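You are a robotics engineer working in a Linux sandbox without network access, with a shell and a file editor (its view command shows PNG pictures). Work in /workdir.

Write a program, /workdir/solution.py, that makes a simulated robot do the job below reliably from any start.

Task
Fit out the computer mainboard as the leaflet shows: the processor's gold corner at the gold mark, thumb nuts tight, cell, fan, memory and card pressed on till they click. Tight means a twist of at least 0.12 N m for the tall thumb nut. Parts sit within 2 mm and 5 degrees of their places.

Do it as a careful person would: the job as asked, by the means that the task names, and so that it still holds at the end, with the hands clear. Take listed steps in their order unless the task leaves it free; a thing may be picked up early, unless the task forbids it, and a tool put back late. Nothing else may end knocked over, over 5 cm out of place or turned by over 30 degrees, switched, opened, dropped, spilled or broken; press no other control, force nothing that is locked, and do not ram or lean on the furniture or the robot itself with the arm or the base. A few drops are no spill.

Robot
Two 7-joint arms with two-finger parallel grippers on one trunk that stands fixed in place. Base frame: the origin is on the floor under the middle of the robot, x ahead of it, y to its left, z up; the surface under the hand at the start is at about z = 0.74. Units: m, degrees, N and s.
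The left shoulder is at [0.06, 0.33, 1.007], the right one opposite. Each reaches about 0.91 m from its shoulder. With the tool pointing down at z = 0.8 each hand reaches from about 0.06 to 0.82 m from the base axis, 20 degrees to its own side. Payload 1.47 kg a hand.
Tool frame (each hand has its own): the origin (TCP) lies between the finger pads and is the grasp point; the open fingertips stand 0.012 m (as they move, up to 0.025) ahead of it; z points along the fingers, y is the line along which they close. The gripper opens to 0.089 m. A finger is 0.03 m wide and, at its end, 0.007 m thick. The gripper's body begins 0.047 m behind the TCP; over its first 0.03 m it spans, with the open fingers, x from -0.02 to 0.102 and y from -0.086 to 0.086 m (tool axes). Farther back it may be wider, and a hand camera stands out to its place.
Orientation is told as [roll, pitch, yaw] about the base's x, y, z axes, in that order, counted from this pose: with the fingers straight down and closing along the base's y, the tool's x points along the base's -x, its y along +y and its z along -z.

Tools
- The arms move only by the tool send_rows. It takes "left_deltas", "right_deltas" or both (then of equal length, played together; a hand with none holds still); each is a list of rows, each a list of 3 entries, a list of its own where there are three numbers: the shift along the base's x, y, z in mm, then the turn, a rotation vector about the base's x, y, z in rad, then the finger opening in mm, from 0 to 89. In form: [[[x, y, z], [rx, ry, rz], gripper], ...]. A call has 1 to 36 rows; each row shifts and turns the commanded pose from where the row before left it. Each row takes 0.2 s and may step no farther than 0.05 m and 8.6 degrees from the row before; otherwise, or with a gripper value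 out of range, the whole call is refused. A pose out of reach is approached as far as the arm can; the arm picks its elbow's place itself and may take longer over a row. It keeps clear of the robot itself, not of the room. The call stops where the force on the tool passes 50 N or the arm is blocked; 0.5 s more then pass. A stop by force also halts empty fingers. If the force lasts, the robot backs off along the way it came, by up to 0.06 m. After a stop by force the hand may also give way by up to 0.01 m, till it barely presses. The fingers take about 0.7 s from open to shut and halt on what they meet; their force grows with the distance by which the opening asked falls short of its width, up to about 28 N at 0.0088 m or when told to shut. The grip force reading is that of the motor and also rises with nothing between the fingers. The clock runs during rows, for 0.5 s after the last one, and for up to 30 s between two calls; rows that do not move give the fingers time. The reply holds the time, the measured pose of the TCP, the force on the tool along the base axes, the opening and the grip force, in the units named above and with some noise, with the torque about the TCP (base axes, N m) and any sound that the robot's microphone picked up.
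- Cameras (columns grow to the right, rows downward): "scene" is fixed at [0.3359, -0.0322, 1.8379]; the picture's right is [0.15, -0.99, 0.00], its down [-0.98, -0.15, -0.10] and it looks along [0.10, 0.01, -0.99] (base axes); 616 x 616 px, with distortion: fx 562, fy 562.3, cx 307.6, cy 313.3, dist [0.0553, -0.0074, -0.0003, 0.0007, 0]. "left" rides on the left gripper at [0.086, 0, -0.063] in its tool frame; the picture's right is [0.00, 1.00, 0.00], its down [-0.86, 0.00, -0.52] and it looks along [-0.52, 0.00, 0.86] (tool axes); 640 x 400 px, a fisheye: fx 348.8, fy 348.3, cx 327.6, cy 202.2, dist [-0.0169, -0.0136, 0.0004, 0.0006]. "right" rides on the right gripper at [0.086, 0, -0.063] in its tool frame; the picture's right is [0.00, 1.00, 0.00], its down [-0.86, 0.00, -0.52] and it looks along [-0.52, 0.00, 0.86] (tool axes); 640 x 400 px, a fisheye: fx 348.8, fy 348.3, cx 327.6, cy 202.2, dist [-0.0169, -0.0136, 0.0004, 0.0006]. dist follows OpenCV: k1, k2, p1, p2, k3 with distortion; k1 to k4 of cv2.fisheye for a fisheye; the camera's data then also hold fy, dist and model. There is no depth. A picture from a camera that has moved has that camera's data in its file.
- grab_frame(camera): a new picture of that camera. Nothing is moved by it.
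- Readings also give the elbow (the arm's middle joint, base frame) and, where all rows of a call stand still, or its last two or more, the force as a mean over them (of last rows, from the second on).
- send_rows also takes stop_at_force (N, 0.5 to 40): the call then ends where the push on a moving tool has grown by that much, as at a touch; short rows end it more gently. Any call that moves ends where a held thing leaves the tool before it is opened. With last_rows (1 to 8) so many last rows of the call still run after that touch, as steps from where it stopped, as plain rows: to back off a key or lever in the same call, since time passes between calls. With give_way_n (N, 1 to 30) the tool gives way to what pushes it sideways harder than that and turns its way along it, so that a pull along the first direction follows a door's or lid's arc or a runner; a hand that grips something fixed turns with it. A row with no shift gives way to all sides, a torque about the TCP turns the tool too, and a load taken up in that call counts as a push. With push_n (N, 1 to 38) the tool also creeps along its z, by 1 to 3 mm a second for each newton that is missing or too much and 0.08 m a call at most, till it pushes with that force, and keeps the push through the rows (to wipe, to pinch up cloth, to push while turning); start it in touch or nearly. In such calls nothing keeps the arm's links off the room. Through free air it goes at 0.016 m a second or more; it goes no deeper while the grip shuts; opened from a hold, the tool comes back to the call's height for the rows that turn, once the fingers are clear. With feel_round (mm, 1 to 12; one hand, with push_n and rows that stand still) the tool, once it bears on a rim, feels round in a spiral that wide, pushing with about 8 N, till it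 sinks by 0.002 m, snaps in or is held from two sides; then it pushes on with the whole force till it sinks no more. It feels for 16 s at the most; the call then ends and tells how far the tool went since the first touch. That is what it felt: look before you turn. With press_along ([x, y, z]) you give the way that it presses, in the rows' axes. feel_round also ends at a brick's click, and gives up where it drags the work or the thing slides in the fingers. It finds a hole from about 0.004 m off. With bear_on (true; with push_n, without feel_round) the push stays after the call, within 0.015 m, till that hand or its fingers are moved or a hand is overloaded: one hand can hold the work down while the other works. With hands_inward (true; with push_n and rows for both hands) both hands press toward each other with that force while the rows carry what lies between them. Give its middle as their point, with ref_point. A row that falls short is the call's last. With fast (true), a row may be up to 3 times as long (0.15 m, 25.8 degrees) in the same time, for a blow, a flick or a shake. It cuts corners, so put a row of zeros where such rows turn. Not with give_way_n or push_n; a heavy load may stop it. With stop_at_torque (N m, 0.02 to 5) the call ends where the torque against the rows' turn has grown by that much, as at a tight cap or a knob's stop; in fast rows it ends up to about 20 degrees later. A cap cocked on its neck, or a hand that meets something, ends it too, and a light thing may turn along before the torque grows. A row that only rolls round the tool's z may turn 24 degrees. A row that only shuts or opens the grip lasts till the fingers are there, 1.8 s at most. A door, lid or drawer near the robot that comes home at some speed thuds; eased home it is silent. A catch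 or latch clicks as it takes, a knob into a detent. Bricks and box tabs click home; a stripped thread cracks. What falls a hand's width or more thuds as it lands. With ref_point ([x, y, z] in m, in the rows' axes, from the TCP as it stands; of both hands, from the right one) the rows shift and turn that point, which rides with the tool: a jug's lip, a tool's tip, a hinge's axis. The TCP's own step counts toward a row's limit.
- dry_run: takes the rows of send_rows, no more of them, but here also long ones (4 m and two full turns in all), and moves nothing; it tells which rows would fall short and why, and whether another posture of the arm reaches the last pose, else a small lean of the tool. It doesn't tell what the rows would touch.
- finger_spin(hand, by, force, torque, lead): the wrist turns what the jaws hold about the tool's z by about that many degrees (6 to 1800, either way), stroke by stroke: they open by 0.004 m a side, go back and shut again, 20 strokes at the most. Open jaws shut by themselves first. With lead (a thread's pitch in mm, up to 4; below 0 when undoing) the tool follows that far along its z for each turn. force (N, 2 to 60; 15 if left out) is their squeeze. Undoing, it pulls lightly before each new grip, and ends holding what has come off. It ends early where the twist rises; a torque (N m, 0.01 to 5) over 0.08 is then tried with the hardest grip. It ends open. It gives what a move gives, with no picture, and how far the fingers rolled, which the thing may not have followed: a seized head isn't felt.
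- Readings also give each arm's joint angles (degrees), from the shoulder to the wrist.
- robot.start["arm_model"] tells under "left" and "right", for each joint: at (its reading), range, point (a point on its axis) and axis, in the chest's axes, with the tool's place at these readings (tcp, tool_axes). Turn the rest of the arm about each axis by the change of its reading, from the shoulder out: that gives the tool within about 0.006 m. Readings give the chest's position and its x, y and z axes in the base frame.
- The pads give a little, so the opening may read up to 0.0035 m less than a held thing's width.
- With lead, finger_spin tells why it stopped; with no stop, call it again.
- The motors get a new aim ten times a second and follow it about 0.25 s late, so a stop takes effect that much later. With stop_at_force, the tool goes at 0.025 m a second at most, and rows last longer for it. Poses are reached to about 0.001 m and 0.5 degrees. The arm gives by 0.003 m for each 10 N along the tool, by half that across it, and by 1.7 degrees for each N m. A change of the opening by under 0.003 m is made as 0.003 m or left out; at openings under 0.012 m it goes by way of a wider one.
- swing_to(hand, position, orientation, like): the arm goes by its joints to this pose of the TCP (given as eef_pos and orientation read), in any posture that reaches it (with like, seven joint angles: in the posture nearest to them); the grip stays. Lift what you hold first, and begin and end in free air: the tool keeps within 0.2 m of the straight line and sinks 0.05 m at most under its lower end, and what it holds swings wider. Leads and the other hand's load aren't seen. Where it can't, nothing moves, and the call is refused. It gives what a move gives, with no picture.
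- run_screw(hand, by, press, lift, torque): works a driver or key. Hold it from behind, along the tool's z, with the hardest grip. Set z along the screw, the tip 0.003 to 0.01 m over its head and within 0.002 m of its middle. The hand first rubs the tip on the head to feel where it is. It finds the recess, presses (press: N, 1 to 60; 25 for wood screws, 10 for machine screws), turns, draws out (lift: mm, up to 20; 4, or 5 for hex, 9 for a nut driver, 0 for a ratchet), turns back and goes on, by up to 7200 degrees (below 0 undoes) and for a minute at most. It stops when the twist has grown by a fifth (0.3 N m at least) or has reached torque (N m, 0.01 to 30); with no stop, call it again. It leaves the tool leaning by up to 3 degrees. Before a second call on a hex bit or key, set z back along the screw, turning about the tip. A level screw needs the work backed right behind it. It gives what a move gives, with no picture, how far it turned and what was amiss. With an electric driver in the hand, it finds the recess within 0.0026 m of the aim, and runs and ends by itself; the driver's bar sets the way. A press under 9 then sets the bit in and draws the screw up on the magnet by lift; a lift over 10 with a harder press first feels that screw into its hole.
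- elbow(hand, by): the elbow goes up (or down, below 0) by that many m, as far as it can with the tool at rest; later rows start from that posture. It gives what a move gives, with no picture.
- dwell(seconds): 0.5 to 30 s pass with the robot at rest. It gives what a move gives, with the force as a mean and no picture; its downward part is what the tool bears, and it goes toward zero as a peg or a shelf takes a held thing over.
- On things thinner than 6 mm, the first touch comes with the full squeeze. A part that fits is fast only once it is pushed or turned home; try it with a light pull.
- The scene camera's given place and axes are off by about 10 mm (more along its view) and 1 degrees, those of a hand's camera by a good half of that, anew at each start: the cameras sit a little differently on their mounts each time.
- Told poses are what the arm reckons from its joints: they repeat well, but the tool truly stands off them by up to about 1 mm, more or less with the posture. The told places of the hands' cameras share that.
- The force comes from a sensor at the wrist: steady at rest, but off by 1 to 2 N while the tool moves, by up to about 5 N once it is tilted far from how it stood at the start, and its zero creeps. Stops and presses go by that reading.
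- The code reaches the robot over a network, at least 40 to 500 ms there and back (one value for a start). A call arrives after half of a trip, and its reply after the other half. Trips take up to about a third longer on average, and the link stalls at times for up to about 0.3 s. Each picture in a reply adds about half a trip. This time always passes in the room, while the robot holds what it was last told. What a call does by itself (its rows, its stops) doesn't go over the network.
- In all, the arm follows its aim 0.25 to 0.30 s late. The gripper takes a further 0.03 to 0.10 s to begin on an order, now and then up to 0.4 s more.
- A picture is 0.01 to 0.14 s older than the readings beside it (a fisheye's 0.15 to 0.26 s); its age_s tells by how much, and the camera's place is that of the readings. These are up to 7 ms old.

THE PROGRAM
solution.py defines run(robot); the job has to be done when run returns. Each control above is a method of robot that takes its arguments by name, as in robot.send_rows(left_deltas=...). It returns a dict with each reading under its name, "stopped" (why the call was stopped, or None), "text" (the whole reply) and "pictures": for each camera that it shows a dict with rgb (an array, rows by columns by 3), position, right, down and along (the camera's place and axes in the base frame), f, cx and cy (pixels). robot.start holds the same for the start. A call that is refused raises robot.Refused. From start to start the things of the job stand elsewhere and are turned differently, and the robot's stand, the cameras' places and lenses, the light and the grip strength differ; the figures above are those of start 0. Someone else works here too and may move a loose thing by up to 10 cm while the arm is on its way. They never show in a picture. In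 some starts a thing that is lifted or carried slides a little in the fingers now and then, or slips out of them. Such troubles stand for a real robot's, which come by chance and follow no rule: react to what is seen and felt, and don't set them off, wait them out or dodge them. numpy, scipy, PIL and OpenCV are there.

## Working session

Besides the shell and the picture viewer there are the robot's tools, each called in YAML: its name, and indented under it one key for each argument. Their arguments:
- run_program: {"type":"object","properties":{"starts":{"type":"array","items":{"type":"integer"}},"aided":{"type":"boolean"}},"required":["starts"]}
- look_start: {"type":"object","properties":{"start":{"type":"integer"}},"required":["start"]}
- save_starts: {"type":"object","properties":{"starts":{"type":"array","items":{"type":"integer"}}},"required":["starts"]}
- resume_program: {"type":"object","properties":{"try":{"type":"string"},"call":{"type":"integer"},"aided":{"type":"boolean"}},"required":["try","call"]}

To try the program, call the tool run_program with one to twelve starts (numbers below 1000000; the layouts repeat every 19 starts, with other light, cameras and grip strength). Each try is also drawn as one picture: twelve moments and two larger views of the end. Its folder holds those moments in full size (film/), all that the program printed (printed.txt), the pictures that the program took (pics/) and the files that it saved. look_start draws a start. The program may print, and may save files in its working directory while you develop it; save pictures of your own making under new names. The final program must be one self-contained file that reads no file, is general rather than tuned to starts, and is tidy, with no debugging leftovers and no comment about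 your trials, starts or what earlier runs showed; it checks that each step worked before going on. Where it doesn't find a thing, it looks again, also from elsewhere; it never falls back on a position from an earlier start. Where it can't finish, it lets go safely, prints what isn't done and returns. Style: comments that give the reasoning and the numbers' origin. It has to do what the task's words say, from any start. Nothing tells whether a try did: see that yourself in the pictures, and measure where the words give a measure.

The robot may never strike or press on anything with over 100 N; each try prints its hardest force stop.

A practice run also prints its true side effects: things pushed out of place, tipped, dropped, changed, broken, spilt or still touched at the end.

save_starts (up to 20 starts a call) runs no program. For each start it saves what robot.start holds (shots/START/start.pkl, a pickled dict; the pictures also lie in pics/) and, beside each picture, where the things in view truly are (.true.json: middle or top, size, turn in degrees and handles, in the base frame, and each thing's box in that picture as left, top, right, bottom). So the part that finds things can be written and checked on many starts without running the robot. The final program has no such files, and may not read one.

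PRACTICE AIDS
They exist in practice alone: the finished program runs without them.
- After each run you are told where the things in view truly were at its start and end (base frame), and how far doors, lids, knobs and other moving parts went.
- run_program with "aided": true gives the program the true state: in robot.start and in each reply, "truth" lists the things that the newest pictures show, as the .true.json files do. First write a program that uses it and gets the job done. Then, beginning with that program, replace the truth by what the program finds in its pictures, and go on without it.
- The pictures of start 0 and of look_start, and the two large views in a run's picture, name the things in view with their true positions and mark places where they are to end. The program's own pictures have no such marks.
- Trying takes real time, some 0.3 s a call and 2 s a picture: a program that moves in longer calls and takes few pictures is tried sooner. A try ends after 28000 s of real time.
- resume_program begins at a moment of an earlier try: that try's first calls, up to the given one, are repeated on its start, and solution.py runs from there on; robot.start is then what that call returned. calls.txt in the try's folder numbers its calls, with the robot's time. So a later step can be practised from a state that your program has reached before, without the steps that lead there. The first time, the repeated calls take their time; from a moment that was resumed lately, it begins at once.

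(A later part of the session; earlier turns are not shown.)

```bash
cd /workdir; cat src/80_job.py
```

```text
# ---------------------------------------------------------------------------
# The job
# ---------------------------------------------------------------------------


class Seat:
    """Where the parts of a kind go on the board, and four heights of their foot there: clear of
    all that is in the way, low enough to have entered, where it is let go, and at home.
    A part that is pressed home while it is held gets at most this push (N)."""

    def __init__(self, places, clear, entered, release, home, push=0):
        self.places = [np.array(place, float) for place in places]
        self.clear, self.entered, self.release, self.home, self.push = clear, entered, release, home, push


# In the leaflet's order. The heights come from lowering each part till it touches. The fan clicks
# at about 19 N, a stick at 12 to 19 N and the card at 5 N; from 27 N on, they slide in the fingers.
SEATS = {
    PROCESSOR: Seat([SOCKET], 8, 6.8, 3.1, 3.1),
    CELL: Seat([HOLDER], 8, 6, 2.2, 1),
    SPACER: Seat(STUDS, 28.5, 20, 4, 0),
    SINK: Seat([SOCKET], 24, 12, 7.4, 7.4),
    NUT: Seat(STUDS, 28.5, 22, 18.7, 13.7),
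    FAN: Seat([SOCKET], 49, 44.5, 41, 41, push=30),
    STICK: Seat([(x, 21.4) for x in MEMORY_SLOTS], 15, 10.5, 1, 1, push=21),
    CARD: Seat([(-22, CARD_SLOT)], 12, 5, 0.7, 0.7, push=21),
}

# Big and plain things come first, so that they are blanked out when the small ones are sought.
SEARCH_ORDER = LEAFLET, PEG_MAT, CLIP_MAT, STICK, CARD, FAN, SINK, PROCESSOR, NUT, CELL, SPACER
# Small parts are first sought within this distance of the peg mat, on which they are laid out.
NEAR_PEG_MAT = {PROCESSOR: 120, NUT: 270, CELL: 110, SPACER: 280}
CONVINCING, SURE = 8, 30  # the least evidence for a find, and more than clutter ever gives

# Places for the hand cameras that together cover the table. The fingers hide a part of each
# picture, so when something is missing, the table is looked over again from shifted places.
SURVEY = np.array([(740, 60), (770, 400), (600, 360), (440, 420), (440, 270), (360, 120),
                   (750, -270), (600, -240), (470, -270), (440, -180), (360, -40)])
SURVEY_SHIFTS = np.array([(50, -70), (-60, 70), (0, 0)])
OVER_THE_BOARD = (-25, 75), (-25, -75), (-100, 0)  # from its middle; they look behind all its tall parts
PERCHES = 4, 16, 24, 34, 46, 58, 72  # heights over the table at which a fallen part may come to rest

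# Offsets (mm) at which a part is tried in turn; the seats take a part from about 0.7 mm off.
TRIALS = [(0, 0), (0, 0), (0, 0), *circle(0, 0, 0.9, 4), *circle(0, 0, 1.8, 6)]
ATTEMPTS = 30  # for each part

PITCH = 0.8  # mm a turn; the studs are M5


class Unfinished(Exception):
    """The job can't go on."""


class Job:
    def __init__(self, robot):
        self.scene = Scene()
        self.arms = left, right = Arm(robot, 'left'), Arm(robot, 'right')
        left.partner, right.partner = right, left
        self.free = {kind: list(seat.places) for kind, seat in SEATS.items()}  # the places not yet filled
        self.doubted = []  # finds that a closer look didn't bear out
        self.lost = []  # things to be looked for, each where it was last known to be
        self.upset = set()  # the kinds of which one may have toppled
        self.fumbles = 0  # grips that have failed in a row
        self.shifts = itertools.cycle(SURVEY_SHIFTS)
        self.board_views = {}  # the board as it looked before the present kind of part was brought to it

    # -- Getting about --------------------------------------------------------

    def room(self, arm, tools):
        """The least room round the hand and its load at each of these poses."""
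        obstacles = np.concatenate([self.scene.solids(), arm.partner.solids_at(arm.partner.pose)])
        return gaps(arm.solids_at(np.asarray(tools)), obstacles).min((1, 2))

    def travel(self, arm, goal):
        """Goes up, swings across at the least height that leaves room all the way, and comes down."""
        ways = []
        for z in np.arange(min(arm.pose[2, 3], goal[2, 3], 1080), 1100, 20):
            start = arm.raised(arm.pose, z)
            first, last = arm.chain.solve([start, arm.raised(goal, z)])
            if np.isfinite(last).all():
                path = np.linspace(np.where(np.isnan(first), arm.joints, first), last, 30)
                ways.append((self.room(arm, arm.chain.forward(path)[0]).min(), start, path))
                if ways[-1][0] > 14:
                    break
        room, start, path = max(ways, key=lambda way: way[0], default=(0, None, None))
        if room > 3 and apart(start, arm.pose)[0] > 1:
            arm.move(start)
        # The robot refuses a swing that strays far from the straight line; a third of it doesn't.
        if room <= 3 or not (arm.swing(path[-1]) or all(map(arm.swing, path[9::10]))):
            raise Setback(f'the {arm.name} arm has no free way')
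        arm.move(goal)

    def park(self, arm):
        if apart(arm.pose, arm.parking)[0] > 10:
            self.travel(arm, arm.parking)

    def look_down(self, arm, x, y, z):
        """A picture from over this place, or from as near as the arm gets."""
        self.park(arm.partner)
        arm.jaws = 20.0  # at this opening the fingers hide the least
        # Nearer, the wrist would meet the trunk, and farther to the right, the forearm the wall.
        self.travel(arm, arm.raised(overhead(np.clip(x, 360, 780), np.clip(y, -300, 560), z), 0))
        return arm.look()

    def looks(self, places, z=1000.0, arm=None):
        """Pictures from over those of these places that can be got to, each under its place's number.
        Unless an arm is named, the one on that side is tried first."""
        views = {}
        for number, (x, y) in enumerate(places):
            for looker in [arm] if arm else self.arms[::-1 if y < 0 else 1]:
                with contextlib.suppress(Setback):
                    views[number] = self.look_down(looker, x, y, z)
                    break
        return views

    # -- Calibrating ----------------------------------------------------------

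    def calibrate(self, arm):
        """Finds the board, and from it how the camera really sits on this hand."""
        side = 1 if arm.name == 'left' else -1
        for x, y in (560, 30 + 40 * side), (660, 30 + 40 * side), (620, 30 - 60 * side), (520, 30 + 160 * side):
            with contextlib.suppress(Setback):
                if self.calibrate_from(arm, self.look_down(arm, x, y, 1080)):
                    return
        raise Unfinished('the mainboard was not found')

    def calibrate_from(self, arm, overview):
        board = board_in(overview)
        if board is None:
            return False
        views, sightings = [overview], [(overview.tool, inv(overview.pose) @ board)]
        arm.camera.mount, board = hand_and_eye(sightings, levelled(board))
        self.scene.board = levelled(board)
        # Turning the tool tells where the camera sits, and shifting it tells how it is turned.
        for yaw, aside in (45, 35), (130, -35), (-130, 35), (-45, -35):
            out = board[:2, 3] + (-25, aside) - arm.chain.shoulder[:2]
            place = arm.chain.shoulder[:2] + out * min(1, 660 / norm(out))
            bearing = np.degrees(np.arctan2(out[1], out[0]))
            with contextlib.suppress(Setback):
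                self.travel(arm, shift(*place, TABLE_Z + TRAY + 95) @ hand(bearing + yaw))
            view = arm.look()
            seen = board_near(view, board, 24)
            if seen is not None:
                views.append(view)
                sightings.append((view.tool, inv(view.pose) @ seen))
                arm.camera.mount, board = hand_and_eye(sightings, board)
        if len(views) < 4:
            return False
        # The pictures tell heights to only about 2 mm; a touch tells them far better.
        too_high = self.touch_table(arm, bare_spots(views, board)) - TABLE_Z
        board, agreement = polish(arm.camera, views, shift(z=too_high) @ levelled(board))
        if agreement > 0.6:
            arm.camera.balance = arm.camera.balance * colour_balance(views, board)
            arm.count_heights_from(too_high)
            self.scene.board = levelled(board)
        return agreement > 0.6

    def touch_table(self, arm, spots):
        """The table's height as this arm reads it."""
        for spot in spots[:30:6]:
            arm.jaws = 0.0
            touching = shift(*spot) @ hand(0) @ shift(z=-tip_z(0))
            self.travel(arm, shift(z=60) @ touching)
            if not arm.steer(shift(z=5) @ touching, pace=3, stop_at_force=5):
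                arm.send(arm.still(12), push_n=4)
            height = arm.pose[2, 3] - tip_z(0)
            arm.move(shift(z=60) @ touching)
            if abs(height - TABLE_Z) < 2.5:  # else something lies there; the cell is the thinnest, at 3.2 mm
                return height
        return TABLE_Z

    # -- Keeping track of things ----------------------------------------------

    def missing(self, kind):
        return (len(self.free[kind]) if kind in SEATS else 1) > len(self.scene.loose(kind))

    def note(self, thing):
        """Adds a find to the scene if it is convincing, and tells whether it is."""
        convincing = thing is not None and thing.evidence > CONVINCING
        if convincing:
            self.scene.things.append(self.scene.settle(thing) if thing.kind in SEATS else thing)
        return convincing

    def find(self, kind, views, areas):
        """Finds one more such thing on the table, in the first of these areas that surely has one,
        or else in the first that seems to."""
        known = self.scene.known() + [thing for thing in self.doubted if thing.kind is kind]
        rests = kind.fallen if kind in self.upset else kind.rests
        finds = []
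        for area in areas:
            finds.append(search(kind, rests, views, self.scene.floor, known, *area))
            if finds[-1] and finds[-1].evidence > SURE:
                return self.note(finds[-1])
        return any(map(self.note, finds))

    def look_over_board(self):
        return self.looks(self.scene.board[:2, 3] + OVER_THE_BOARD, arm=self.arms[0])

    def find_propped(self, kind, views, known, centre, radius):
        """Finds such a part at whatever height and slant it has come to rest."""
        finds = (search(kind, kind.propped, views, self.scene.perch(TABLE_Z + height), known, centre, radius)
                 for height in PERCHES)
        return self.note(best_of(find for find in finds if find and self.scene.sunk(find) < 5))

    def find_on_board(self, kind):
        """Finds such a part on or beside the board, where it is told from the clutter by being new."""
        views = [view.since(self.board_views[number], TABLE_Z + TRAY)
                 for number, view in self.look_over_board().items() if number in self.board_views]
        known = [thing for thing in self.scene.known() + self.doubted if thing.kind is kind]
        return self.find_propped(kind, views, known, place_of(self.scene.board), 190)

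    def survey(self, places):
        """Looks the table over from these places, and finds whatever is missing from the scene."""
        views = self.looks(places).values()
        board = place_of(self.scene.board)
        for kind in SEARCH_ORDER:
            areas = [(board + (190, 0, 0), 200)] if kind is LEAFLET else [(board, 700)]
            if kind in NEAR_PEG_MAT:
                areas[:0] = [(place_of(mat.pose), NEAR_PEG_MAT[kind] + more)
                             for mat in self.scene.loose(PEG_MAT) for more in (0, 150)]
            while self.missing(kind) and self.find(kind, views, areas):
                pass

    def search_anew(self, kind):
        """Forgets where the loose parts of this kind lie, and looks everywhere for them."""
        self.scene.things = [thing for thing in self.scene.things if thing.kind is not kind]
        if kind in self.upset:
            self.find_on_board(kind)
        if self.missing(kind):
            self.survey(SURVEY + next(self.shifts))

    def reconsider(self, kind):
        """A part that fits its model badly may be a false find, so it gives way to one that fits better."""
        def worst():
            return min((part.share * (part.evidence > SURE) for part in self.scene.loose(kind)), default=0)

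        things, before = list(self.scene.things), worst()
        if before < GOOD_FIT:
            self.search_anew(kind)
            if worst() < before + 0.05:
                self.scene.things = things

    def seek(self, thing):
        """Looks for a thing that is no longer where it was, and may have fallen or rolled away."""
        kind, place = thing.kind, thing.middle
        self.upset.add(kind)
        if self.missing(kind) and norm(place[:2] - self.scene.board[:2, 3]) < 170:
            self.find_on_board(kind)
        if self.missing(kind):
            views = self.looks(place[:2] + [(-20, 50), (-20, -50)], 980).values()
            if not self.find(kind, views, [(place, 60), (place, 150), (place, 260)]):
                known = [thing for thing in self.scene.known() + self.doubted if thing.kind in (kind, MAINBOARD)]
                self.find_propped(kind, views, known, place, 100)

    def close_ups(self, arm, tool):
        """Pictures from beside this grip and from over it, where the hand then stays."""
        self.park(arm.partner)
        hover = shift(z=HOVER) @ tool
        beside = (tool @ shift(*aside, -70) for aside in ((0, 45), (0, -45), (30, 0), (-30, 0)))
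        free = (pose for pose in beside if arm.reaches(pose)[0] and self.room(arm, [pose])[0] > 10)
        self.travel(arm, next(free, hover))
        views = [arm.look()]
        arm.move(shift(z=max(0, arm.aim[2, 3] - hover[2, 3])) @ hover, hover)
        return views + [arm.look()]

    def examine(self, arm, thing, tool):
        """Looks closely at the thing that is to be taken with this grip, and returns it as it really lies."""
        kind, views = thing.kind, self.close_ups(arm, tool)
        self.scene.things.remove(thing)
        known, floor, rests = self.scene.known(), self.scene.floor, kind.fallen if thing.rest.flat else kind.rests
        # What lies awkwardly shows differently from each side, so the pictures of it are gathered.
        older = thing.views if thing.looks or thing.rest.flat else []
        if thing.rest.propped:
            others = [other for other in known if other.kind is kind]
            perch = self.scene.perch(thing.foot[2])
            seen = search(kind, kind.propped, views, perch, others, thing.foot, CLOSE_BY, thing, older)
        else:
            seen = search(kind, rests, views, floor, known, thing.foot, CLOSE_BY, thing, older)
        lately = share([matches(v, kind.shape, inv(v.pose) @ seen.pose) for v in seen.views[:2]]) if seen else 0
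        if lately < 0.6:
            # Someone may have moved it, by 100 mm at the most.
            far = search(kind, rests, views, floor, known, thing.foot, 130)
            moved = far and far.share > max(0.55, lately) and not (seen and alike(far, seen))
< truncated lines 286-437 >
...3, stop_at_force=5)
        # Round the cell's pedestal there is nothing to touch, so the fingertips go to its foot by the
        # readings. Any lower, they would land on its holder's rim and drop it in from too high.
        perched = kind is CELL and not seen.rest.flat
        if not blocked and arm.steer(shift(z=-0.3 if perched else -1.5 * grip.feel) @ tool, pace=0.6, stop_at_force=3):
            blocked = arm.pose[2, 3] > tool[2, 3] + 3
            arm.move(shift(z=0.5) @ arm.pose)
        elif not blocked and perched and arm.pose[2, 3] > tool[2, 3] - 0.4:
            arm.steer(shift(z=-0.6) @ arm.pose, stop_at_force=3)
        # No part weighs more than 2 N, so one that holds the hand back is caught on something.
        if blocked or not arm.take_hold(part, grip) or arm.move(shift(z=20) @ arm.aim, pace=4, stop_at_force=10):
            arm.release(grip.open)
            arm.move(shift(z=HOVER) @ tool)
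            self.scene.snags.append(tool)
            self.lost.append(seen)
            self.fumbles += 1
            raise Setback(f'the fingers did not get hold of the {kind.name}')
        self.fumbles = 0
        arm.move(shift(z=HOVER - 20) @ arm.aim)

    def hand_over(self, giver, hold, given, taken):
        kind, taker = giver.load.kind, giver.partner
        self.travel(giver, given @ inv(giver.load.pose))
        self.sight_load(giver, giver.look())
        taker.jaws = hold.open
        tool = kind.aligned(giver.held.pose, taken) @ hold.pose
        self.travel(taker, tool @ shift(z=-80))
        taker.move(tool @ shift(z=-30))
        part = Thing(kind, kind.aligned(self.sight_load(giver, giver.look(), taker.look()), taken))
        tool = part.pose @ hold.pose
        taker.steer(tool @ shift(z=-20))
        if taker.steer(tool, pace=1.5, stop_at_force=5) or not taker.take_hold(part, hold):
            taker.set_jaws(hold.open)
            raise Setback(f'the {taker.name} hand did not get hold of the {kind.name}')
        giver.release(giver.grip.open)
        giver.move(giver.aim @ shift(z=-30), pace=10)
        self.sight_load(taker, taker.look(), giver.look())
        giver.move(giver.aim @ shift(z=-50))
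        self.park(giver)

    def put_down(self, arm, goal):
        """Lays the held thing on the table at this pose."""
        self.park(arm.partner)
        self.travel(arm, shift(z=HOVER) @ goal @ inv(arm.load.pose))
        self.sight_load(arm, arm.look())
        tool = goal @ inv(arm.load.pose)
        if not arm.steer(shift(z=8) @ tool, pace=3, stop_at_force=5):
            arm.steer(shift(z=-4) @ tool, pace=0.7, stop_at_force=3)
        self.lost.append(arm.held)  # it may yet roll or topple
        arm.leave(arm.grip.open)

    # -- Fitting a part -------------------------------------------------------

    def insert(self, arm, place):
        """Lowers the held part into its seat, given as a pose on the board, and lets go."""
        kind = arm.load.kind
        seat = SEATS[kind]

        def tool(height, offset=(0, 0)):
            return self.scene.board @ shift(*offset, height - place[2, 3]) @ place @ inv(arm.load.pose)

        def foot():
            return (inv(self.scene.board) @ arm.held.pose)[2, 3]

        def sight():
            view = arm.look()
            self.sight_board(arm, view)
            if kind is not STICK:
                self.sight_load(arm, view)
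            return view

        # A stick is so long that a degree of tilt jams it. One camera misses that much, so it
        # only has to tell whether the stick still sits as two have seen it. The ground behind it
        # can bias that, so it also counts if it sits as it last did here.
        doubtful, shown, view = kind is STICK, None, None
        for trial, offset in enumerate(TRIALS):
            if doubtful:
                shown = self.show_load(arm)
                drawn_out = (arm.load.pose @ arm.grip.pose)[2, 3] > max(arm.grip.rise - 3, 2.5)
                if drawn_out or (trial and self.room_for_hand(arm, tool(seat.release)) < -1.5):
                    raise Setback(f'the {kind.name} has slid too far in the fingers')
            if doubtful or not trial:
                self.travel(arm, tool(seat.clear + 25))
                sight()
            arm.move(tool(seat.clear + 12))
            arm.steer(tool(seat.clear + 7))
            last, view = view, sight()
            doubtful = kind is STICK and all(self.has_slid(arm, earlier, view) for earlier in (shown, last) if earlier)
            if doubtful:
                continue
            if not arm.reaches(tool(seat.release))[0]:
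                raise Setback(f'the {kind.name} sits in the fingers so that the arm falls short')
            arm.steer(tool(seat.clear + 3, offset))
            arm.steer(tool(seat.clear, offset))
            arm.steer(tool((seat.entered if seat.push else seat.release) - 1, offset), pace=0.7, stop_at_force=4)
            entered = foot() < seat.entered
            if entered and (not seat.push or arm.press(seat.push)):
                arm.leave(arm.grip.release)
                return
            arm.move(shift(z=seat.clear + 3 - foot()) @ arm.pose, pace=3)
            doubtful = entered or trial % 4 == 1
        raise Setback(f'the {kind.name} does not go in')

    def room_for_hand(self, arm, tool):
        return gaps(solids(tool, gripper(arm.opening)), self.scene.solids()).min()

    def press_cell(self, arm, home):
        """The fingers that hold the cell land on its holder, so it is pressed with their tips
        afterwards. Tells whether it has clicked."""
        ways = choices([arm], CELL, [self.scene.board @ home], FINGERTIPS, self.scene.solids())
        if not ways:
            return False
        (_, grip), (_, cell) = min(ways.items(), key=lambda way: way[1][0])
        arm.jaws, clicks = 0.0, arm.clicks
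        with contextlib.suppress(Setback):
            self.travel(arm, shift(z=20) @ cell @ grip.pose)
            arm.steer(shift(z=4) @ cell @ grip.pose, pace=3, stop_at_force=5)
            arm.press(27)  # it clicks at about 20 N
            arm.move(shift(z=HOVER) @ cell @ grip.pose)
        return arm.clicks > clicks

    def stroke_for(self, nut):
        """The arm and the tool's poses, 7.5 degrees apart and clockwise, for the best stroke at this nut."""
        best = np.inf, None, None, None
        turns = np.array([turn(z=-angle) for angle in np.arange(0, 360, 7.5)])
        for arm, grip in itertools.product(self.arms, (grip for grip in GRIPS[NUT] if grip.use == FIT)):
            tools = nut @ turns @ grip.pose
            cost = effort(arm, tools, gripper(grip.open, grip.width), self.scene.solids())
            for first, count in itertools.product(range(len(turns)), (29, 23, 17, 13, 9, 6)):
                run = (first + np.arange(count)) % len(turns)
                total = cost[run].max() + grip.cost + 60 / count + (arm.pose[2, 3] > 950)
                if total < best[0]:
                    best = total, arm, grip, tools[run]
        if best[1] is None:
            raise Unfinished('neither hand can turn the thumb nut')
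        return best[1:]

    def tighten(self, home):
        """Runs the nut down its stud and tightens it. The fingers stay at the height of its home."""
        arm, grip, tools = self.stroke_for(self.scene.board @ home)
        self.park(arm.partner)
        arm.jaws = grip.open
        before = self.scene.board
        self.travel(arm, shift(z=30) @ tools[0])
        self.sight_board(arm, arm.look())
        tools = self.scene.board @ inv(before) @ tools
        arm.steer(shift(z=19) @ tools[0])
        try:
            return not arm.steer(tools[0], pace=1.5, stop_at_force=5) and self.run_down(arm, grip, tools)
        finally:
            arm.release(grip.open)
            arm.move(shift(z=HOVER) @ arm.pose)

    def run_down(self, arm, grip, tools):
        """Turns the nut stroke by stroke, and tells whether the twist has stopped three in a row."""
        upright = tools[0, 2, 2] < -0.999
        turned, stops = 0.0, 0
        while turned < 9 * 360:  # its 5 mm take a little over 6 turns
            arm.set_jaws(grip.shut)
            if abs(arm.opening - grip.width) > 3.5:
                return False
            # The twist is asked with a margin, and slowly, as the arm follows its stop 0.25 s late.
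            pace = 3 if stops else 7.5 if not upright else 22.5 if turned < 5 * 360 else 15
            angle = min(7.5 * (len(tools) - 1), 35 * pace)
            start, axis = arm.pose, arm.aim if upright else arm.aim @ inv(grip.pose) @ shift(z=40)
            sinking = angle / 360 * PITCH
            stopped = arm.orbit(axis, -angle, -sinking, pace, stop_at_torque=0.2 if stops else 0.1)
            stops = stops + 1 if stopped else 0
            if stops == 3:
                return True
            if stopped:
                angle = (yaw_of(start) - yaw_of(arm.pose) + 20) % 360 - 20
            turned += angle
            arm.set_jaws(grip.open)
            arm.orbit(arm.aim if upright else axis, angle, sinking, 22.5 if upright else 7.5)
            if stopped or apart(arm.pose, tools[0])[0] > 1.2:
                arm.steer(tools[0])
        return False

    def shows_at_home(self, arm, kind, home):
        """Whether the part shows at home, from where the hand is or else from above."""
        x, y, _ = place_of(self.scene.board @ home)
        for look in arm.look, lambda: self.look_down(arm, x - 30, y, 960):
            with contextlib.suppress(Setback):
                view = look()
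                self.sight_board(arm, view)
                wanted = self.scene.board @ home
                pose, agreement = refine(kind.shape, [view], wanted, [1.5, 1.5, 1, 1, 1, 2])
                distance, angle = apart(kind.aligned(pose, wanted), wanted)
                # A processor that rides on its socket's rim also fits fairly well, but better when tilted.
                tilts = [turn(z=side) @ shift(1.5, 0, 1.2) @ turn(y=-4) @ turn(z=-side) for side in ALL_ROUND]
                riding = max((refine(kind.shape, [view], wanted @ tilt, [1.5, 1.5, 1, 4, 4, 2])[1]
                              for tilt in tilts if kind is PROCESSOR), default=0)
                if agreement > max(0.4, riding - 0.05) and distance < 2 and angle < 5:
                    return True
        return False

    def secure(self, arm, kind, home):
        """Does what is left to do to a part that has been let go in its seat, and tells whether it
        is fast there. A click or the twist tells that; otherwise a picture has to."""
        if kind is CELL:
            return self.press_cell(arm, home)
        for _ in range(3 if kind is NUT else 0):
            with contextlib.suppress(Setback):
                if self.tighten(home):
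                    return True
        return bool(SEATS[kind].push) or self.shows_at_home(arm, kind, home)

    def mount(self, kind, home):
        self.scene.mounted.append((kind, home))
        self.free[kind] = [free for free in self.free[kind] if norm(free - home[:2, 3]) > 3]

    def fallen_in(self, kind):
        """Whether a part that needs no push from the hand has fallen into its seat, and is now fast there."""
        seat, arm = SEATS[kind], self.arms[0]
        for thing, place in itertools.product(self.scene.loose(kind), [] if seat.push else self.free[kind]):
            home = shift(*place, seat.home)
            pose = kind.aligned(inv(self.scene.board) @ thing.pose, home)
            if norm(pose[:2, 3] - place) < 2.5 and pose[2, 3] < seat.release + 2.5 and apart(pose, home)[1] < 8:
                self.look_down(arm, *thing.middle[:2] - (30, 0), 950)
                self.scene.things.remove(thing)
                if self.secure(arm, kind, home):
                    self.mount(kind, home)
                    return True
                self.scene.things.append(thing)
        return False

    def attempt(self, kind):
        """Fits one more part of this kind and says so, or, if none lies well for that, shifts one."""
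        thing, plan = self.choose(kind)
        if not plan:
            self.nudge(thing)
            return False
        self.pick_up(thing, plan)
        arm, place = plan.arm, inv(self.scene.board) @ plan.goal
        if plan.handover:
            self.hand_over(arm, *plan.handover)
            arm = arm.partner
        if not plan.final:
            self.put_down(arm, plan.goal)
            return False
        self.insert(arm, place)
        home = shift(z=SEATS[kind].home - place[2, 3]) @ place
        if not self.secure(arm, kind, home):
            self.lost.append(Thing(kind, self.scene.board @ home))
            raise Setback(f'the {kind.name} has not stayed in its place')
        self.mount(kind, home)
        return True

    def free_hands(self):
        """Draws the hands apart, and lays down what they hold."""
        if apart(*(arm.pose for arm in self.arms))[0] < 150:
            for arm in sorted(self.arms, key=lambda arm: bool(arm.load)):
                arm.move(arm.pose @ shift(z=-60), pace=15)
        for arm in self.arms:
            if arm.load:
                self.put_down(arm, resting_place(self.scene, arm))

    def fit(self, kind):
        """Fits one more part of this kind, whatever goes wrong on the way."""
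        for attempt in range(ATTEMPTS):
            try:
                self.free_hands()
                while self.lost:
                    self.seek(self.lost.pop())
                if attempt % 6 == 4:
                    self.reconsider(kind)
                if self.fallen_in(kind) or self.attempt(kind):
                    return
            except Setback as setback:
                print(f'{setback}; trying again')
                if isinstance(setback, Slipped):
                    self.lost.append(setback.thing)
        raise Unfinished(f'the {kind.name} could not be fitted')

    def work(self):
        for arm in reversed(self.arms):
            self.calibrate(arm)
        self.survey(SURVEY)
        for mat in self.scene.loose(CLIP_MAT):  # its outline is the same from both ends; the sticks tell them apart
            if sum(apply(inv(mat.pose), stick.middle)[0] for stick in self.scene.loose(STICK)) < 0:
                mat.pose = mat.pose @ turn(z=180)
        for kind in SEATS:
            self.board_views = self.look_over_board()
            while self.free[kind]:
                self.fit(kind)

    def withdraw(self):
        for arm in 2 * self.arms:  # twice, as one arm may bar the other's way
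            with contextlib.suppress(Setback):
                self.free_hands()
                self.park(arm)


def run(robot):
    job = Job(robot)
    try:
        job.work()
    except Unfinished as reason:
        undone = ', '.join(f'{len(free)} x {kind.name}' for kind, free in job.free.items() if free)
        print(f'Stopped, as {reason}. Not done: {undone}')
    job.withdraw()
```

```bash
cd /workdir; sed -n 284,440p src/80_job.py
```

```text
            far = search(kind, rests, views, floor, known, thing.foot, 130)
            moved = far and far.share > max(0.55, lately) and not (seen and alike(far, seen))
            seen = far if moved else seen if lately > 0.8 * kind.share else None
        if not seen:
            self.doubted.append(thing)
            self.lost.append(thing)
            raise Setback(f'the {kind.name} is not where it was')
        seen.looks = thing.looks + 1
        self.scene.things.append(self.scene.settle(seen))
        return seen

    def sight_board(self, arm, view):
        """Brings the board's pose up to date from this picture."""
        bare = view.without(self.scene.fitted() + ([arm.held] if arm.load else []))
        board = levelled(self.scene.board)
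        seen, agreement = refine(BOARD, [bare], board, [5, 5, 0.5, 0.1, 0.1, 3], (10, 6, 4, 3, 2))
        if agreement < 0.4:
            seen = board_near(bare, board, 110)
            if seen is None:
                raise Setback('the mainboard does not show where it was')
        self.scene.board = seen

    def load_in(self, arm, own, foreign=None):
        """The held thing's pose in the hand, from this hand's picture and perhaps one of the other's,
        and the shift by which that other arm reckons it elsewhere, which is about a millimetre."""
        shape, pads = arm.load.kind.shape, shift(z=tip_z(arm.grip.width) - 4)
        foreign = foreign and foreign.without([arm], 0)

        def fit(x, z, pitch):
            def in_tool(change):
                return pads @ step(change[:6] + (x, 0, z, 0, pitch, 0)) @ inv(pads) @ arm.load.pose

            def from_beside(change):
                return inv(foreign.pose) @ shift(*change[6:]) @ arm.pose @ in_tool(change)

            sightings = [(own, shape, lambda change: inv(arm.camera.mount) @ in_tool(change))]
            if foreign:
                sightings.append((foreign, shape, from_beside))
            # The pads leave the thing free to slide and turn only in their own plane.
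            change, counts = adjust(sightings, [1.5, 0.3, 2 if foreign else 0.7, 0.4, 2, 0.4, 0.8, 0.8, 0.8])
            return share(counts) - 0.03 * any((x, z, pitch)), in_tool(change), shift(*change[6:])

        # One picture can't tell a slide along the fingers from one across them; two can, even a long one.
        slides = [(0, 0, 0), *(5 * np.eye(3)), *(-5 * np.eye(3))] if foreign else [(0, 0, 0)]
        if arm.load.kind in (PROCESSOR, CELL):  # so little of these is held that they pivot easily
            slides += [(0, 0, -7), (0, 0, 7)]
        return max((fit(*slide) for slide in slides), key=lambda found: found[0])[1:]

    def sight_load(self, arm, own, foreign=None):
        """Brings the held thing's pose in the hand up to date, and returns it as the other arm reckons it."""
        arm.load.pose, mismatch = self.load_in(arm, own, foreign)
        return mismatch @ arm.held.pose

    def has_slid(self, arm, earlier, view):
        """Whether the held thing sits otherwise in these two pictures of this hand. Fits of one and
        the same hold differ by up to 0.6 mm and 1 degree."""
        distance, angle = apart(self.load_in(arm, earlier)[0], self.load_in(arm, view)[0])
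        return distance > 0.65 or angle > 1.1

    def show_load(self, arm):
        """Holds the part upright before the other hand's camera, which sees from the side how it
        sits. Returns this hand's picture of that moment."""
        helper, side = arm.partner, 1 if arm.name == 'right' else -1
        tool = turn(z=-yaw_of(inv(arm.load.pose))) @ inv(arm.load.pose)
        tool[:3, 3] = 450, -30 * side, 865
        self.travel(arm, tool)
        helper.jaws = 20.0
        self.travel(helper, shift(450, 95 * side, 840) @ hand(-90 * side, 65))
        own = arm.look()
        self.sight_load(arm, own, helper.look())
        helper.move(helper.aim @ shift(z=-40))
        self.park(helper)
        return own

    # -- Taking a part --------------------------------------------------------

    def easiest(self, things, only_aside=False):
        """Of these parts the one with the easiest plan, and that plan, or None."""
        best = None
        for thing in things:
            places = np.array([shift(*place, SEATS[thing.kind].release) for place in self.free[thing.kind]])
            plan = plan_for(self.scene, self.arms, thing, places, only_aside)
            if plan and (not best or plan.cost < best[1].cost):
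                best = thing, plan
            if best and best[1].cost < DETOUR:
                break
        return best

    def choose(self, kind):
        """The part of this kind that is easiest to fit, or else one that is in its way, and its
        plan. Without a plan, the part is to be nudged."""
        for again in range(len(SURVEY_SHIFTS) + 1):
            if again:
                # What can't even be nudged may be a false find, so at first it is passed over.
                self.doubted = self.doubted + self.scene.loose(kind) if again == 1 else []
                self.search_anew(kind)
            parts = self.scene.loose(kind)
            best = self.easiest(parts)
            if best and self.fumbles < 3:
                return best
            for part in [best[0]] if best else parts:
                if nudge_for(self.scene, self.arms, part):
                    return part, None
            neighbours = [thing for thing in self.scene.things if self.free.get(thing.kind) and thing.kind is not kind
                          and any(gaps(thing.solids, part.solids).min() < 35 for part in parts)]
            best = best or self.easiest(neighbours, only_aside=True)
            if best:
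                return best
        raise Unfinished(f'neither hand can take the {kind.name}' if parts else f'no {kind.name} was found')

    def nudge(self, thing):
        """Pushes the thing a little way, unless it has first to be looked at closely."""
        arm, arm.jaws, first, last = nudge_for(self.scene, self.arms, thing)
        if not thing.looks:
            self.examine(arm, thing, first)
            return
        self.park(arm.partner)
        self.travel(arm, shift(z=HOVER) @ first)
        self.scene.things.remove(thing)
        self.scene.snags.append(first)
        self.lost.append(thing)
        self.fumbles = 0
        ahead = unit(place_of(last) - place_of(first))
        stuck = not arm.steer(first, pace=2, stop_at_force=4) and arm.steer(last, pace=1.5, stop_at_force=5)
        if stuck and np.ptp(thing.points @ ahead) > 90:
            self.pry(arm, thing, ahead)
        arm.move(shift(*-3 * ahead) @ arm.pose, shift(*HOVER * UP - 3 * ahead) @ arm.pose, pace=10)

    def pry(self, arm, thing, ahead):
        """A long part that won't slide is caught at its far end, as a stick is between the ends of a slot.
        Pressed against that catch, its near end goes up with the fingertip and is swung to the freer side."""
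        def room(aside):
            return gaps(solids(shift(*aside + 10 * UP) @ thing.pose, thing.kind.shape.boxes), self.scene.solids()).min()

        raised = shift(z=30) @ arm.pose  # that lifts its middle over the 12 mm of the power socket
        aside = max((by * np.cross(UP, ahead) for by in (40, -40)), key=room)
        arm.move(raised, shift(*aside) @ raised, pace=2.2, push_n=5, press_along=ahead.tolist())

    def pick_up(self, thing, plan):
        arm, grip, kind = plan.arm, plan.grip, thing.kind
        arm.jaws = grip.open
        seen = self.examine(arm, thing, plan.start @ grip.pose)
        part = Thing(kind, kind.aligned(seen.pose, plan.start))
        distance, angle = apart(part.pose, plan.start)
        obstacles = self.scene.solids(but=seen)
        free = np.isfinite(effort(arm, np.array([part.pose @ grip.pose]), gripper(grip.open, grip.width), obstacles)[0])
        if not free and distance < min(seen.looks, 3) and angle < 8 * min(seen.looks, 2):
            part.pose = plan.start  # in a tight place, the planned grip is as good as the picture
        elif not free or distance > 8 or angle > 15:
            self.fumbles += seen.looks > 2
            raise Setback(f'the {kind.name} lies otherwise than it seemed')
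        self.scene.things.remove(seen)
        tool = part.pose @ grip.pose
        blocked = arm.steer(shift(z=HOVER - 10) @ tool) or arm.steer(shift(z=8) @ tool, pace=3, stop_at_force=5)
        # Round the cell's pedestal there is nothing to touch, so the fingertips go to its foot by the
        # readings. Any lower, they would land on its holder's rim and drop it in from too high.
        perched = kind is CELL and not seen.rest.flat
```

```bash
cd /workdir; cat src/70_plan.py
```

```text
# ---------------------------------------------------------------------------
# What is where, and how a part gets to its place
# ---------------------------------------------------------------------------


class Scene:
    def __init__(self):
        self.board = None
        self.things = []  # all that lies about
        self.mounted = []  # the kind of each fitted part, and its pose on the board
        self.snags = []  # the tool's poses at which a grip has failed

    def fitted(self):
        return [Thing(kind, self.board @ place) for kind, place in self.mounted]

    def known(self, but=None):
        if self.board is None:
            return []
        return [Thing(MAINBOARD, self.board), *self.fitted(), *(thing for thing in self.things if thing is not but)]

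    def loose(self, kind):
        return [thing for thing in self.things if thing.kind is kind]

    def solids(self, but=None):
        table = solids(shift(z=TABLE_Z), [box(-2000, 2000, -2000, 2000, -1000, 0)])
        return np.concatenate([table, *(thing.solids for thing in self.known(but))])

    def floor(self, place):
        """The height of the table, board, mat or pedestal at this place. Pegs and clips carry nothing."""
        z = TABLE_Z + TRAY * (np.abs(apply(inv(self.board), [*place[:2], TABLE_Z])[:2]).max() < 96)
        for mat in (thing for thing in self.things if thing.kind in MATS):
            x, y, _ = apply(inv(mat.pose), [*place[:2], TABLE_Z])
            for low, high in mat.kind.shape.boxes:
                if min((high - low)[:2]) > 11 and low[0] - 2 < x < high[0] + 2 and low[1] - 2 < y < high[1] + 2:
                    z = max(z, TABLE_Z + high[2])
        return z

    def perch(self, z):
        """A floor that is raised to this height, for what is propped up on other things."""
        return lambda place: max(z, self.floor(place))

    def sunk(self, thing):
        """How deep the thing seems to stick in the table or in the board's tray."""
        return -gaps(thing.solids, self.solids()[:2]).min()

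    def settle(self, thing):
        """Corrects what the pictures tell badly of a part: its tilt, which side is up, and its height."""
        kind, rest = thing.kind, thing.rest
        if rest.flat:
            support = shift(*thing.foot) @ turn(z=yaw_of(thing.pose @ inv(rest.pose)))
            flat = fitted_to([], Thing(kind, support @ rest.pose, rest.flat), self.floor, thing.views)
            if flat and flat.share > thing.share - 0.07:
                thing.pose = flat.pose
        upright = thing.pose[2, 2] > 0
        if rest.flat and kind in SHOWS_TOP and abs(rest.pose[2, 2]) > 0.9 and SHOWS_TOP[kind](thing) != upright:
            rests = kind.propped if rest.propped else kind.fallen
            thing.pose, thing.rest = thing.pose @ over(2 * kind.middle[2]), rests[int(upright)]
        thing.pose = shift(z=np.clip(self.sunk(thing) - 0.3, 0, 4)) @ thing.pose
        return thing


def effort(arm, tools, boxes, obstacles):
    """How awkward each of these tool poses is for work from above; infinite where impossible."""
    cost = np.full(len(tools), np.inf)
    upright = np.flatnonzero((tools[:, 2, 2] < -0.65) & (np.abs(tools[:, 2, 1]) < 0.25))
    if not len(upright):
        return cost
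    tools = tools[upright]
    # The arm also has to come in from above, and to have some reach left for corrections.
    above = tools.copy()
    above[:, :3, 3] += 6 * unit((tools[:, :3, 3] - arm.chain.shoulder) * [1, 1, 0]) + HOVER * UP
    joints = arm.chain.solve([tools, above]).reshape(2, -1, 7)
    stretched = np.maximum(40 - joints[..., 3].min(0), 0) / 15
    wound_up = np.maximum(np.abs(joints[0, :, 6]) - 100, 0) / 50
    room = gaps(solids(tools, boxes), obstacles, 4).min(1)
    tight = np.sum((4 - room) ** 2, 1) / 4
    # The wrist keeps clear of the other arm, and of the wall on the right.
    wrists = tools[:, :2, 3] - 250 * tools[:, :2, 2]
    barred = (room.min(1) < 0) | (wrists[:, 1] < np.minimum(tools[:, 1, 3], -350) - 20)
    for name, parking in PARKING.items():
        barred |= (name != arm.name) & (norm(wrists - parking[:2, 3], axis=1) < 220)
    askew = 15 * np.abs(tools[:, 2, 1])
    cost[upright] = np.where(barred | np.isnan(stretched), np.inf, stretched + wound_up + tight + askew)
    return cost


def choices(arms, kind, poses, grips, obstacles, releasing=False, snags=()):
    """For each arm and grip that can do it, the least effort to hold a part at one of these
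    poses, and that pose, turned by whichever of the part's symmetries suits."""
    poses = (np.array(poses)[:, None] @ kind.turns).reshape(-1, 4, 4)
    best = {}
    for arm, grip in itertools.product(arms, grips):
        tools = poses @ grip.pose
        cost = effort(arm, tools, gripper(grip.release if releasing else grip.open, grip.width), obstacles)
        for snag in snags:  # what has failed is rather tried from another side
            cost += 3 * ((norm(tools[:, :3, 3] - place_of(snag), axis=1) < 15) & (tools[:, :3, 1] @ snag[:3, 1] > 0.85))
        if np.isfinite(cost.min()):
            best[arm, grip] = cost.min() + grip.cost, poses[cost.argmin()]
    return best


def meeting(giver, offer, taker, hold, kind, obstacles):
    """The effort of the easiest hand-over, and the part's pose at it as the giver's grip and as
    the taker's counts it. The tools lean equally to both sides, each towards its own arm."""
    holds = kind.turns @ hold.pose
    giving = solids(offer.pose, gripper(offer.open, offer.width))
    room = gaps(solids(holds, gripper(hold.open, hold.width)), giving, 10).min((1, 2))
    best = np.inf, None, None
    if room.max() < 2:
        return best
    own, other = offer.pose[:3, 2], holds[:, :3, 2]
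    across = unit(own - other) * (1 if giver.name == 'right' else -1)
    down = unit(np.cross(np.cross(across, own + other - 0.01 * offer.pose[:3, 0]), across))
    upright = np.tile(np.eye(4), (len(holds), 1, 1))
    upright[:, :3, :3] = np.stack([np.cross(across, -down), across, -down], 1)
    upright[:, :3, 3] = -np.einsum('nij,nj->ni', upright[:, :3, :3], (holds[:, :3, 3] + place_of(offer.pose)) / 2)
    # Before the board's near edge both arms reach well, and nothing would fall on the board.
    for extra, (x, z, yaw) in enumerate(itertools.product((420, 470), (850, 900), (0, 25, -25))):
        poses = shift(x, 0, z) @ turn(z=yaw) @ upright
        cost = np.where(room < 2, np.inf, (10 - room) / 4 + extra / 10)
        for arm, tools, grip in (giver, poses @ offer.pose, offer), (taker, poses @ holds, hold):
            joints = arm.chain.solve([tools, tools @ shift(z=-80)]).reshape(2, -1, 7)
            cost += np.nan_to_num(np.maximum(np.abs(joints[..., 6]).max(0) - 100, 0) / 50, nan=np.inf)
            cost[gaps(solids(tools, gripper(grip.open)), obstacles).min((1, 2)) < 20] = np.inf
        if cost.min() < best[0]:
            best = cost.min(), poses[cost.argmin()], poses[cost.argmin()] @ kind.turns[cost.argmin()]
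        if best[0] < (10 - room.max()) / 4 + 1:
            break
    return best


class Plan:
    """A part is taken at the start by an arm with a grip, perhaps handed over, and put down at
    the goal: its place on the board if the plan is final, else a better place on the table."""

    def __init__(self, cost, arm, grip, start, goal, handover=None, final=True):
        self.cost, self.arm, self.grip, self.start, self.goal = cost, arm, grip, start, goal
        self.handover, self.final = handover, final


def direct_plan(kind, takes, puts, obstacles):
    """The easiest plan that joins one of the ways to take a part to one of those to fit it."""
    best = Plan(np.inf, *[None] * 4)
    for (arm, grip), (cost, start) in sorted(takes.items(), key=lambda item: item[1][0]):
        for (other, hold), (more, goal) in sorted(puts.items(), key=lambda item: item[1][0]):
            if cost + more >= best.cost:
                break
            if other is arm and hold is grip:
                best = Plan(cost + more, arm, grip, start, goal)
            elif other is not arm and grip.use == OFFER:
                passing, given, taken = meeting(arm, grip, other, hold, kind, obstacles)
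                if cost + more + passing < best.cost:
                    best = Plan(cost + more + passing, arm, grip, start, goal, (hold, given, taken))
    return best


EASY_PLACE = 440, 0  # both arms reach it well


def free_spots(scene, but):
    """Places on the table within easy reach of both arms, those with the most room first."""
    spots = at_height(lattice(340, 560, -240, 240, 20).reshape(-1, 2), TABLE_Z)
    probes = solids([shift(*spot) for spot in spots], [box(-1, 1, -1, 1, 1, 3)])
    room = gaps(probes, scene.solids(but)[1:], 90).min((1, 2))
    return spots[np.argsort(norm(spots[:, :2] - EASY_PLACE, axis=1) / 20 - room)]


def resting_place(scene, arm):
    """A pose in which the arm can lay down what it holds: as such a part lies, or else on its foot."""
    kind, spot = arm.load.kind, shift(*free_spots(scene, None)[0])
    for rest in [rest.pose for rest in kind.fallen] + [np.eye(4)]:
        poses = np.array([spot @ turn(z=yaw) @ rest @ turned for yaw in range(0, 360, 30) for turned in kind.turns])
        tools = shift(z=4) @ poses @ inv(arm.load.pose)
        cost = effort(arm, tools, gripper(arm.grip.open, arm.grip.width), scene.solids())
        if np.isfinite(cost.min()):
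            return poses[cost.argmin()]
    # It is held so askew that none of these can be had.
    upright = spot @ hand(0) @ arm.load.pose
    return shift(z=TABLE_Z - heights(solids(upright, kind.shape.boxes))[0].min()) @ upright


DETOUR = 8.0  # the effort that putting a part down and taking it anew is worth


def plan_for(scene, arms, thing, places, only_aside=False):
    """The easiest plan to get this part to one of these places on the board, or None."""
    kind, obstacles = thing.kind, scene.solids(but=thing)
    grips = [grip for grip in GRIPS[kind] if grip.use != MAKESHIFT]
    spot = shift(*free_spots(scene, thing)[0])
    upside_down = tilt_of(thing.pose) > 140
    if upside_down:  # it is turned over from hand to hand, and laid down to be looked at anew
        goals = [spot @ shift(z=3) @ turn(z=yaw) for yaw in range(0, kind.symmetry, 45)]
        puts = choices(arms, kind, goals, [grip for grip in grips if grip.use != OFFER and not grip.feel], obstacles)
    else:
        puts = choices(arms, kind, scene.board @ places, [grip for grip in grips if grip.use == FIT], obstacles, True)
    askew = list(clutches(thing))
    for at_hand in grips, [grip for grip in GRIPS[kind] if grip.use == MAKESHIFT], askew:
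        takes = choices(arms, kind, [thing.pose], at_hand, obstacles, snags=scene.snags)
        best = direct_plan(kind, {} if only_aside or thing.rest.leaning else takes, puts, obstacles)
        best.final = not upside_down
        for (arm, grip), (cost, start) in sorted(takes.items(), key=lambda item: item[1][0])[:3]:
            if cost + DETOUR >= best.cost:
                break
            # The part keeps the side up that it has. What is clutched comes flat only when it is let go.
            flat = thing.rest.pose @ inv(thing.pose) @ start
            lying = shift(*-thing.middle[:2], -np.min(heights(thing.solids))) @ start if at_hand is askew else flat
            for yaw in range(0, 360, 45):
                goal = spot @ turn(z=yaw) @ lying
                tool = shift(z=0.5) @ goal @ grip.pose
                down = effort(arm, tool[None], gripper(grip.open, grip.width), obstacles)[0]
                if cost + down + DETOUR < best.cost:
                    at_rest = spot if thing.rest.leaning else spot @ turn(z=yaw) @ flat
                    onward = direct_plan(kind, choices(arms, kind, [at_rest], grips, obstacles), puts, obstacles)
                    # An upright stick would fall over on the table, which costs a hand-over.
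                    total = cost + down + onward.cost + DETOUR * (3 if kind is STICK and tilt_of(goal) < 45 else 1)
                    if total < best.cost:
                        best = Plan(total, arm, grip, start, goal, final=False)
        if np.isfinite(best.cost):
            return best
    return None


def nudge_for(scene, arms, thing):
    """The best way to push a part that no hand can take, or to tip it over, with a fingertip:
    the arm, its opening, and the tool's first and last pose. None if there is no way."""
    obstacles = scene.solids(but=thing)
    bottom, top = np.min(heights(thing.solids)), np.max(heights(thing.solids))
    levels = bottom + 1.5, (bottom + top) / 2, top - 3
    walls = obstacles[heights(obstacles)[1] > bottom + 4]
    best, back = (np.inf, None), np.arange(2, 110, 2.0)
    for bearing in range(0, 360, 15):
        ahead = turn(z=bearing)[:3, 0]
        path = np.array([shift(*by * ahead) @ thing.pose for by in range(0, 31, 5)])
        room = gaps(solids(path, thing.kind.shape.boxes), walls, 20).min((1, 2))
        steps = np.cumprod(room > min(room[0], 0) - 1).sum() - 1
        if steps < 2:
            continue
        # Room is what it is pushed for, but it is not to be pushed out of the arms' reach.
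        gain = room[steps] - 0.2 * max(0, norm(path[steps, :2, 3] - EASY_PLACE) - 200)
        gain -= np.ptp(thing.points @ ahead) / 20  # it tips most easily across its narrow side
        for yaw, opening, z in itertools.product(ALL_ROUND, (0, 40, WIDE_OPEN), levels):
            # The fingertip is drawn back from the part's middle till it is clear of it.
            fingertip = shift(0, (opening / 2 + 3.5) * (opening > 0), tip_z(opening))
            tool = shift(*thing.middle[:2], z) @ hand(bearing + yaw) @ inv(fingertip)
            tools = np.tile(tool, (len(back), 1, 1))
            tools[:, :3, 3] -= back[:, None] * ahead
            first = tools[(gaps(solids(tools, gripper(opening)), thing.solids, 2).min((1, 2)) > 1.5).argmax()]
            way = np.array([shift(*by * ahead) @ first for by in np.linspace(0, 5 * steps + 2, 4)])
            # A fingertip that would only just meet the part may well miss it.
            bite = min(-gaps(solids(way, gripper(opening)), thing.solids, 2).min(), 7)
            handicap = 6 * sum(apart(first, snag)[0] < 8 for snag in scene.snags) - gain - bite
            for arm in arms:
                if bite > 1 and handicap < best[0]:
                    cost = effort(arm, way, gripper(opening), obstacles).max() + handicap
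                    if cost < best[0]:
                        best = cost, (arm, opening, way[0], way[-1])
    return best[1]
```

resume_program:
  try: "041_start286"
  call: 911
  aided: true

```text
start 286: the program ran to its end; ended at 3187 s after 447 calls; force stops 0; side effects: none; picture: runs/043_start286/film.png
truly, at the start (base frame, m): computer mainboard middle [0.618, -0.035, 0.761], turned -90.0 degrees; processor middle [0.56, 0.155, 0.753], turned -90.0 degrees; finned heat sink middle [0.431, -0.222, 0.759], turned 128.0 degrees; nylon spacer middle [0.453, 0.045, 0.746], turned -147.0 degrees; nylon spacer middle [0.478, 0.338, 0.746], turned -2.0 degrees; nylon spacer middle [0.773, 0.194, 0.746], turned -116.0 degrees; nylon spacer middle [0.468, 0.218, 0.746], turned -69.0 degrees; coin cell middle [0.56, 0.24, 0.753], turned -90.0 degrees; tall thumb nut middle [0.67, 0.281, 0.752], turned 67.0 degrees; tall thumb nut middle [0.706, 0.185, 0.752], turned -69.0 degrees; tall thumb nut middle [0.739, 0.154, 0.75], turned 8.0 degrees; tall thumb nut middle [0.755, 0.077, 0.748], turned -136.0 degrees; square fan middle [0.499, -0.342, 0.747], turned -21.0 degrees; memory stick middle [0.69, -0.194, 0.761], turned -89.0 degrees; memory stick middle [0.69, -0.236, 0.761], turned -89.0 degrees; network card middle [0.645, -0.441, 0.748], turned 170.0 degrees
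truly, at the end (base frame, m): computer mainboard middle [0.618, -0.035, 0.761], turned -90.0 degrees; finned heat sink middle [0.649, -0.017, 0.783], turned -90.0 degrees; nylon spacer middle [0.612, -0.055, 0.762], turned 95.0 degrees; nylon spacer middle [0.687, -0.054, 0.762], turned -65.0 degrees; nylon spacer middle [0.612, 0.02, 0.762], turned -157.0 degrees; coin cell middle [0.576, 0.023, 0.759], turned 180.0 degrees; tall thumb nut middle [0.687, 0.021, 0.793], turned 67.0 degrees; tall thumb nut middle [0.612, -0.055, 0.793], turned 144.0 degrees; tall thumb nut middle [0.687, -0.054, 0.793], turned 81.0 degrees; tall thumb nut middle [0.612, 0.02, 0.793], turned 35.0 degrees; square fan middle [0.649, -0.017, 0.805], turned 0.0 degrees; memory stick middle [0.636, -0.081, 0.769], turned -85.0 degrees; memory stick middle [0.64, -0.104, 0.768], turned -90.0 degrees; network card middle [0.645, -0.441, 0.748], turned 170.0 degrees; peg rest middle [0.628, 0.21, 0.748], turned -90.0 degrees; card rest middle [0.691, -0.268, 0.746], turned -90.0 degrees
```

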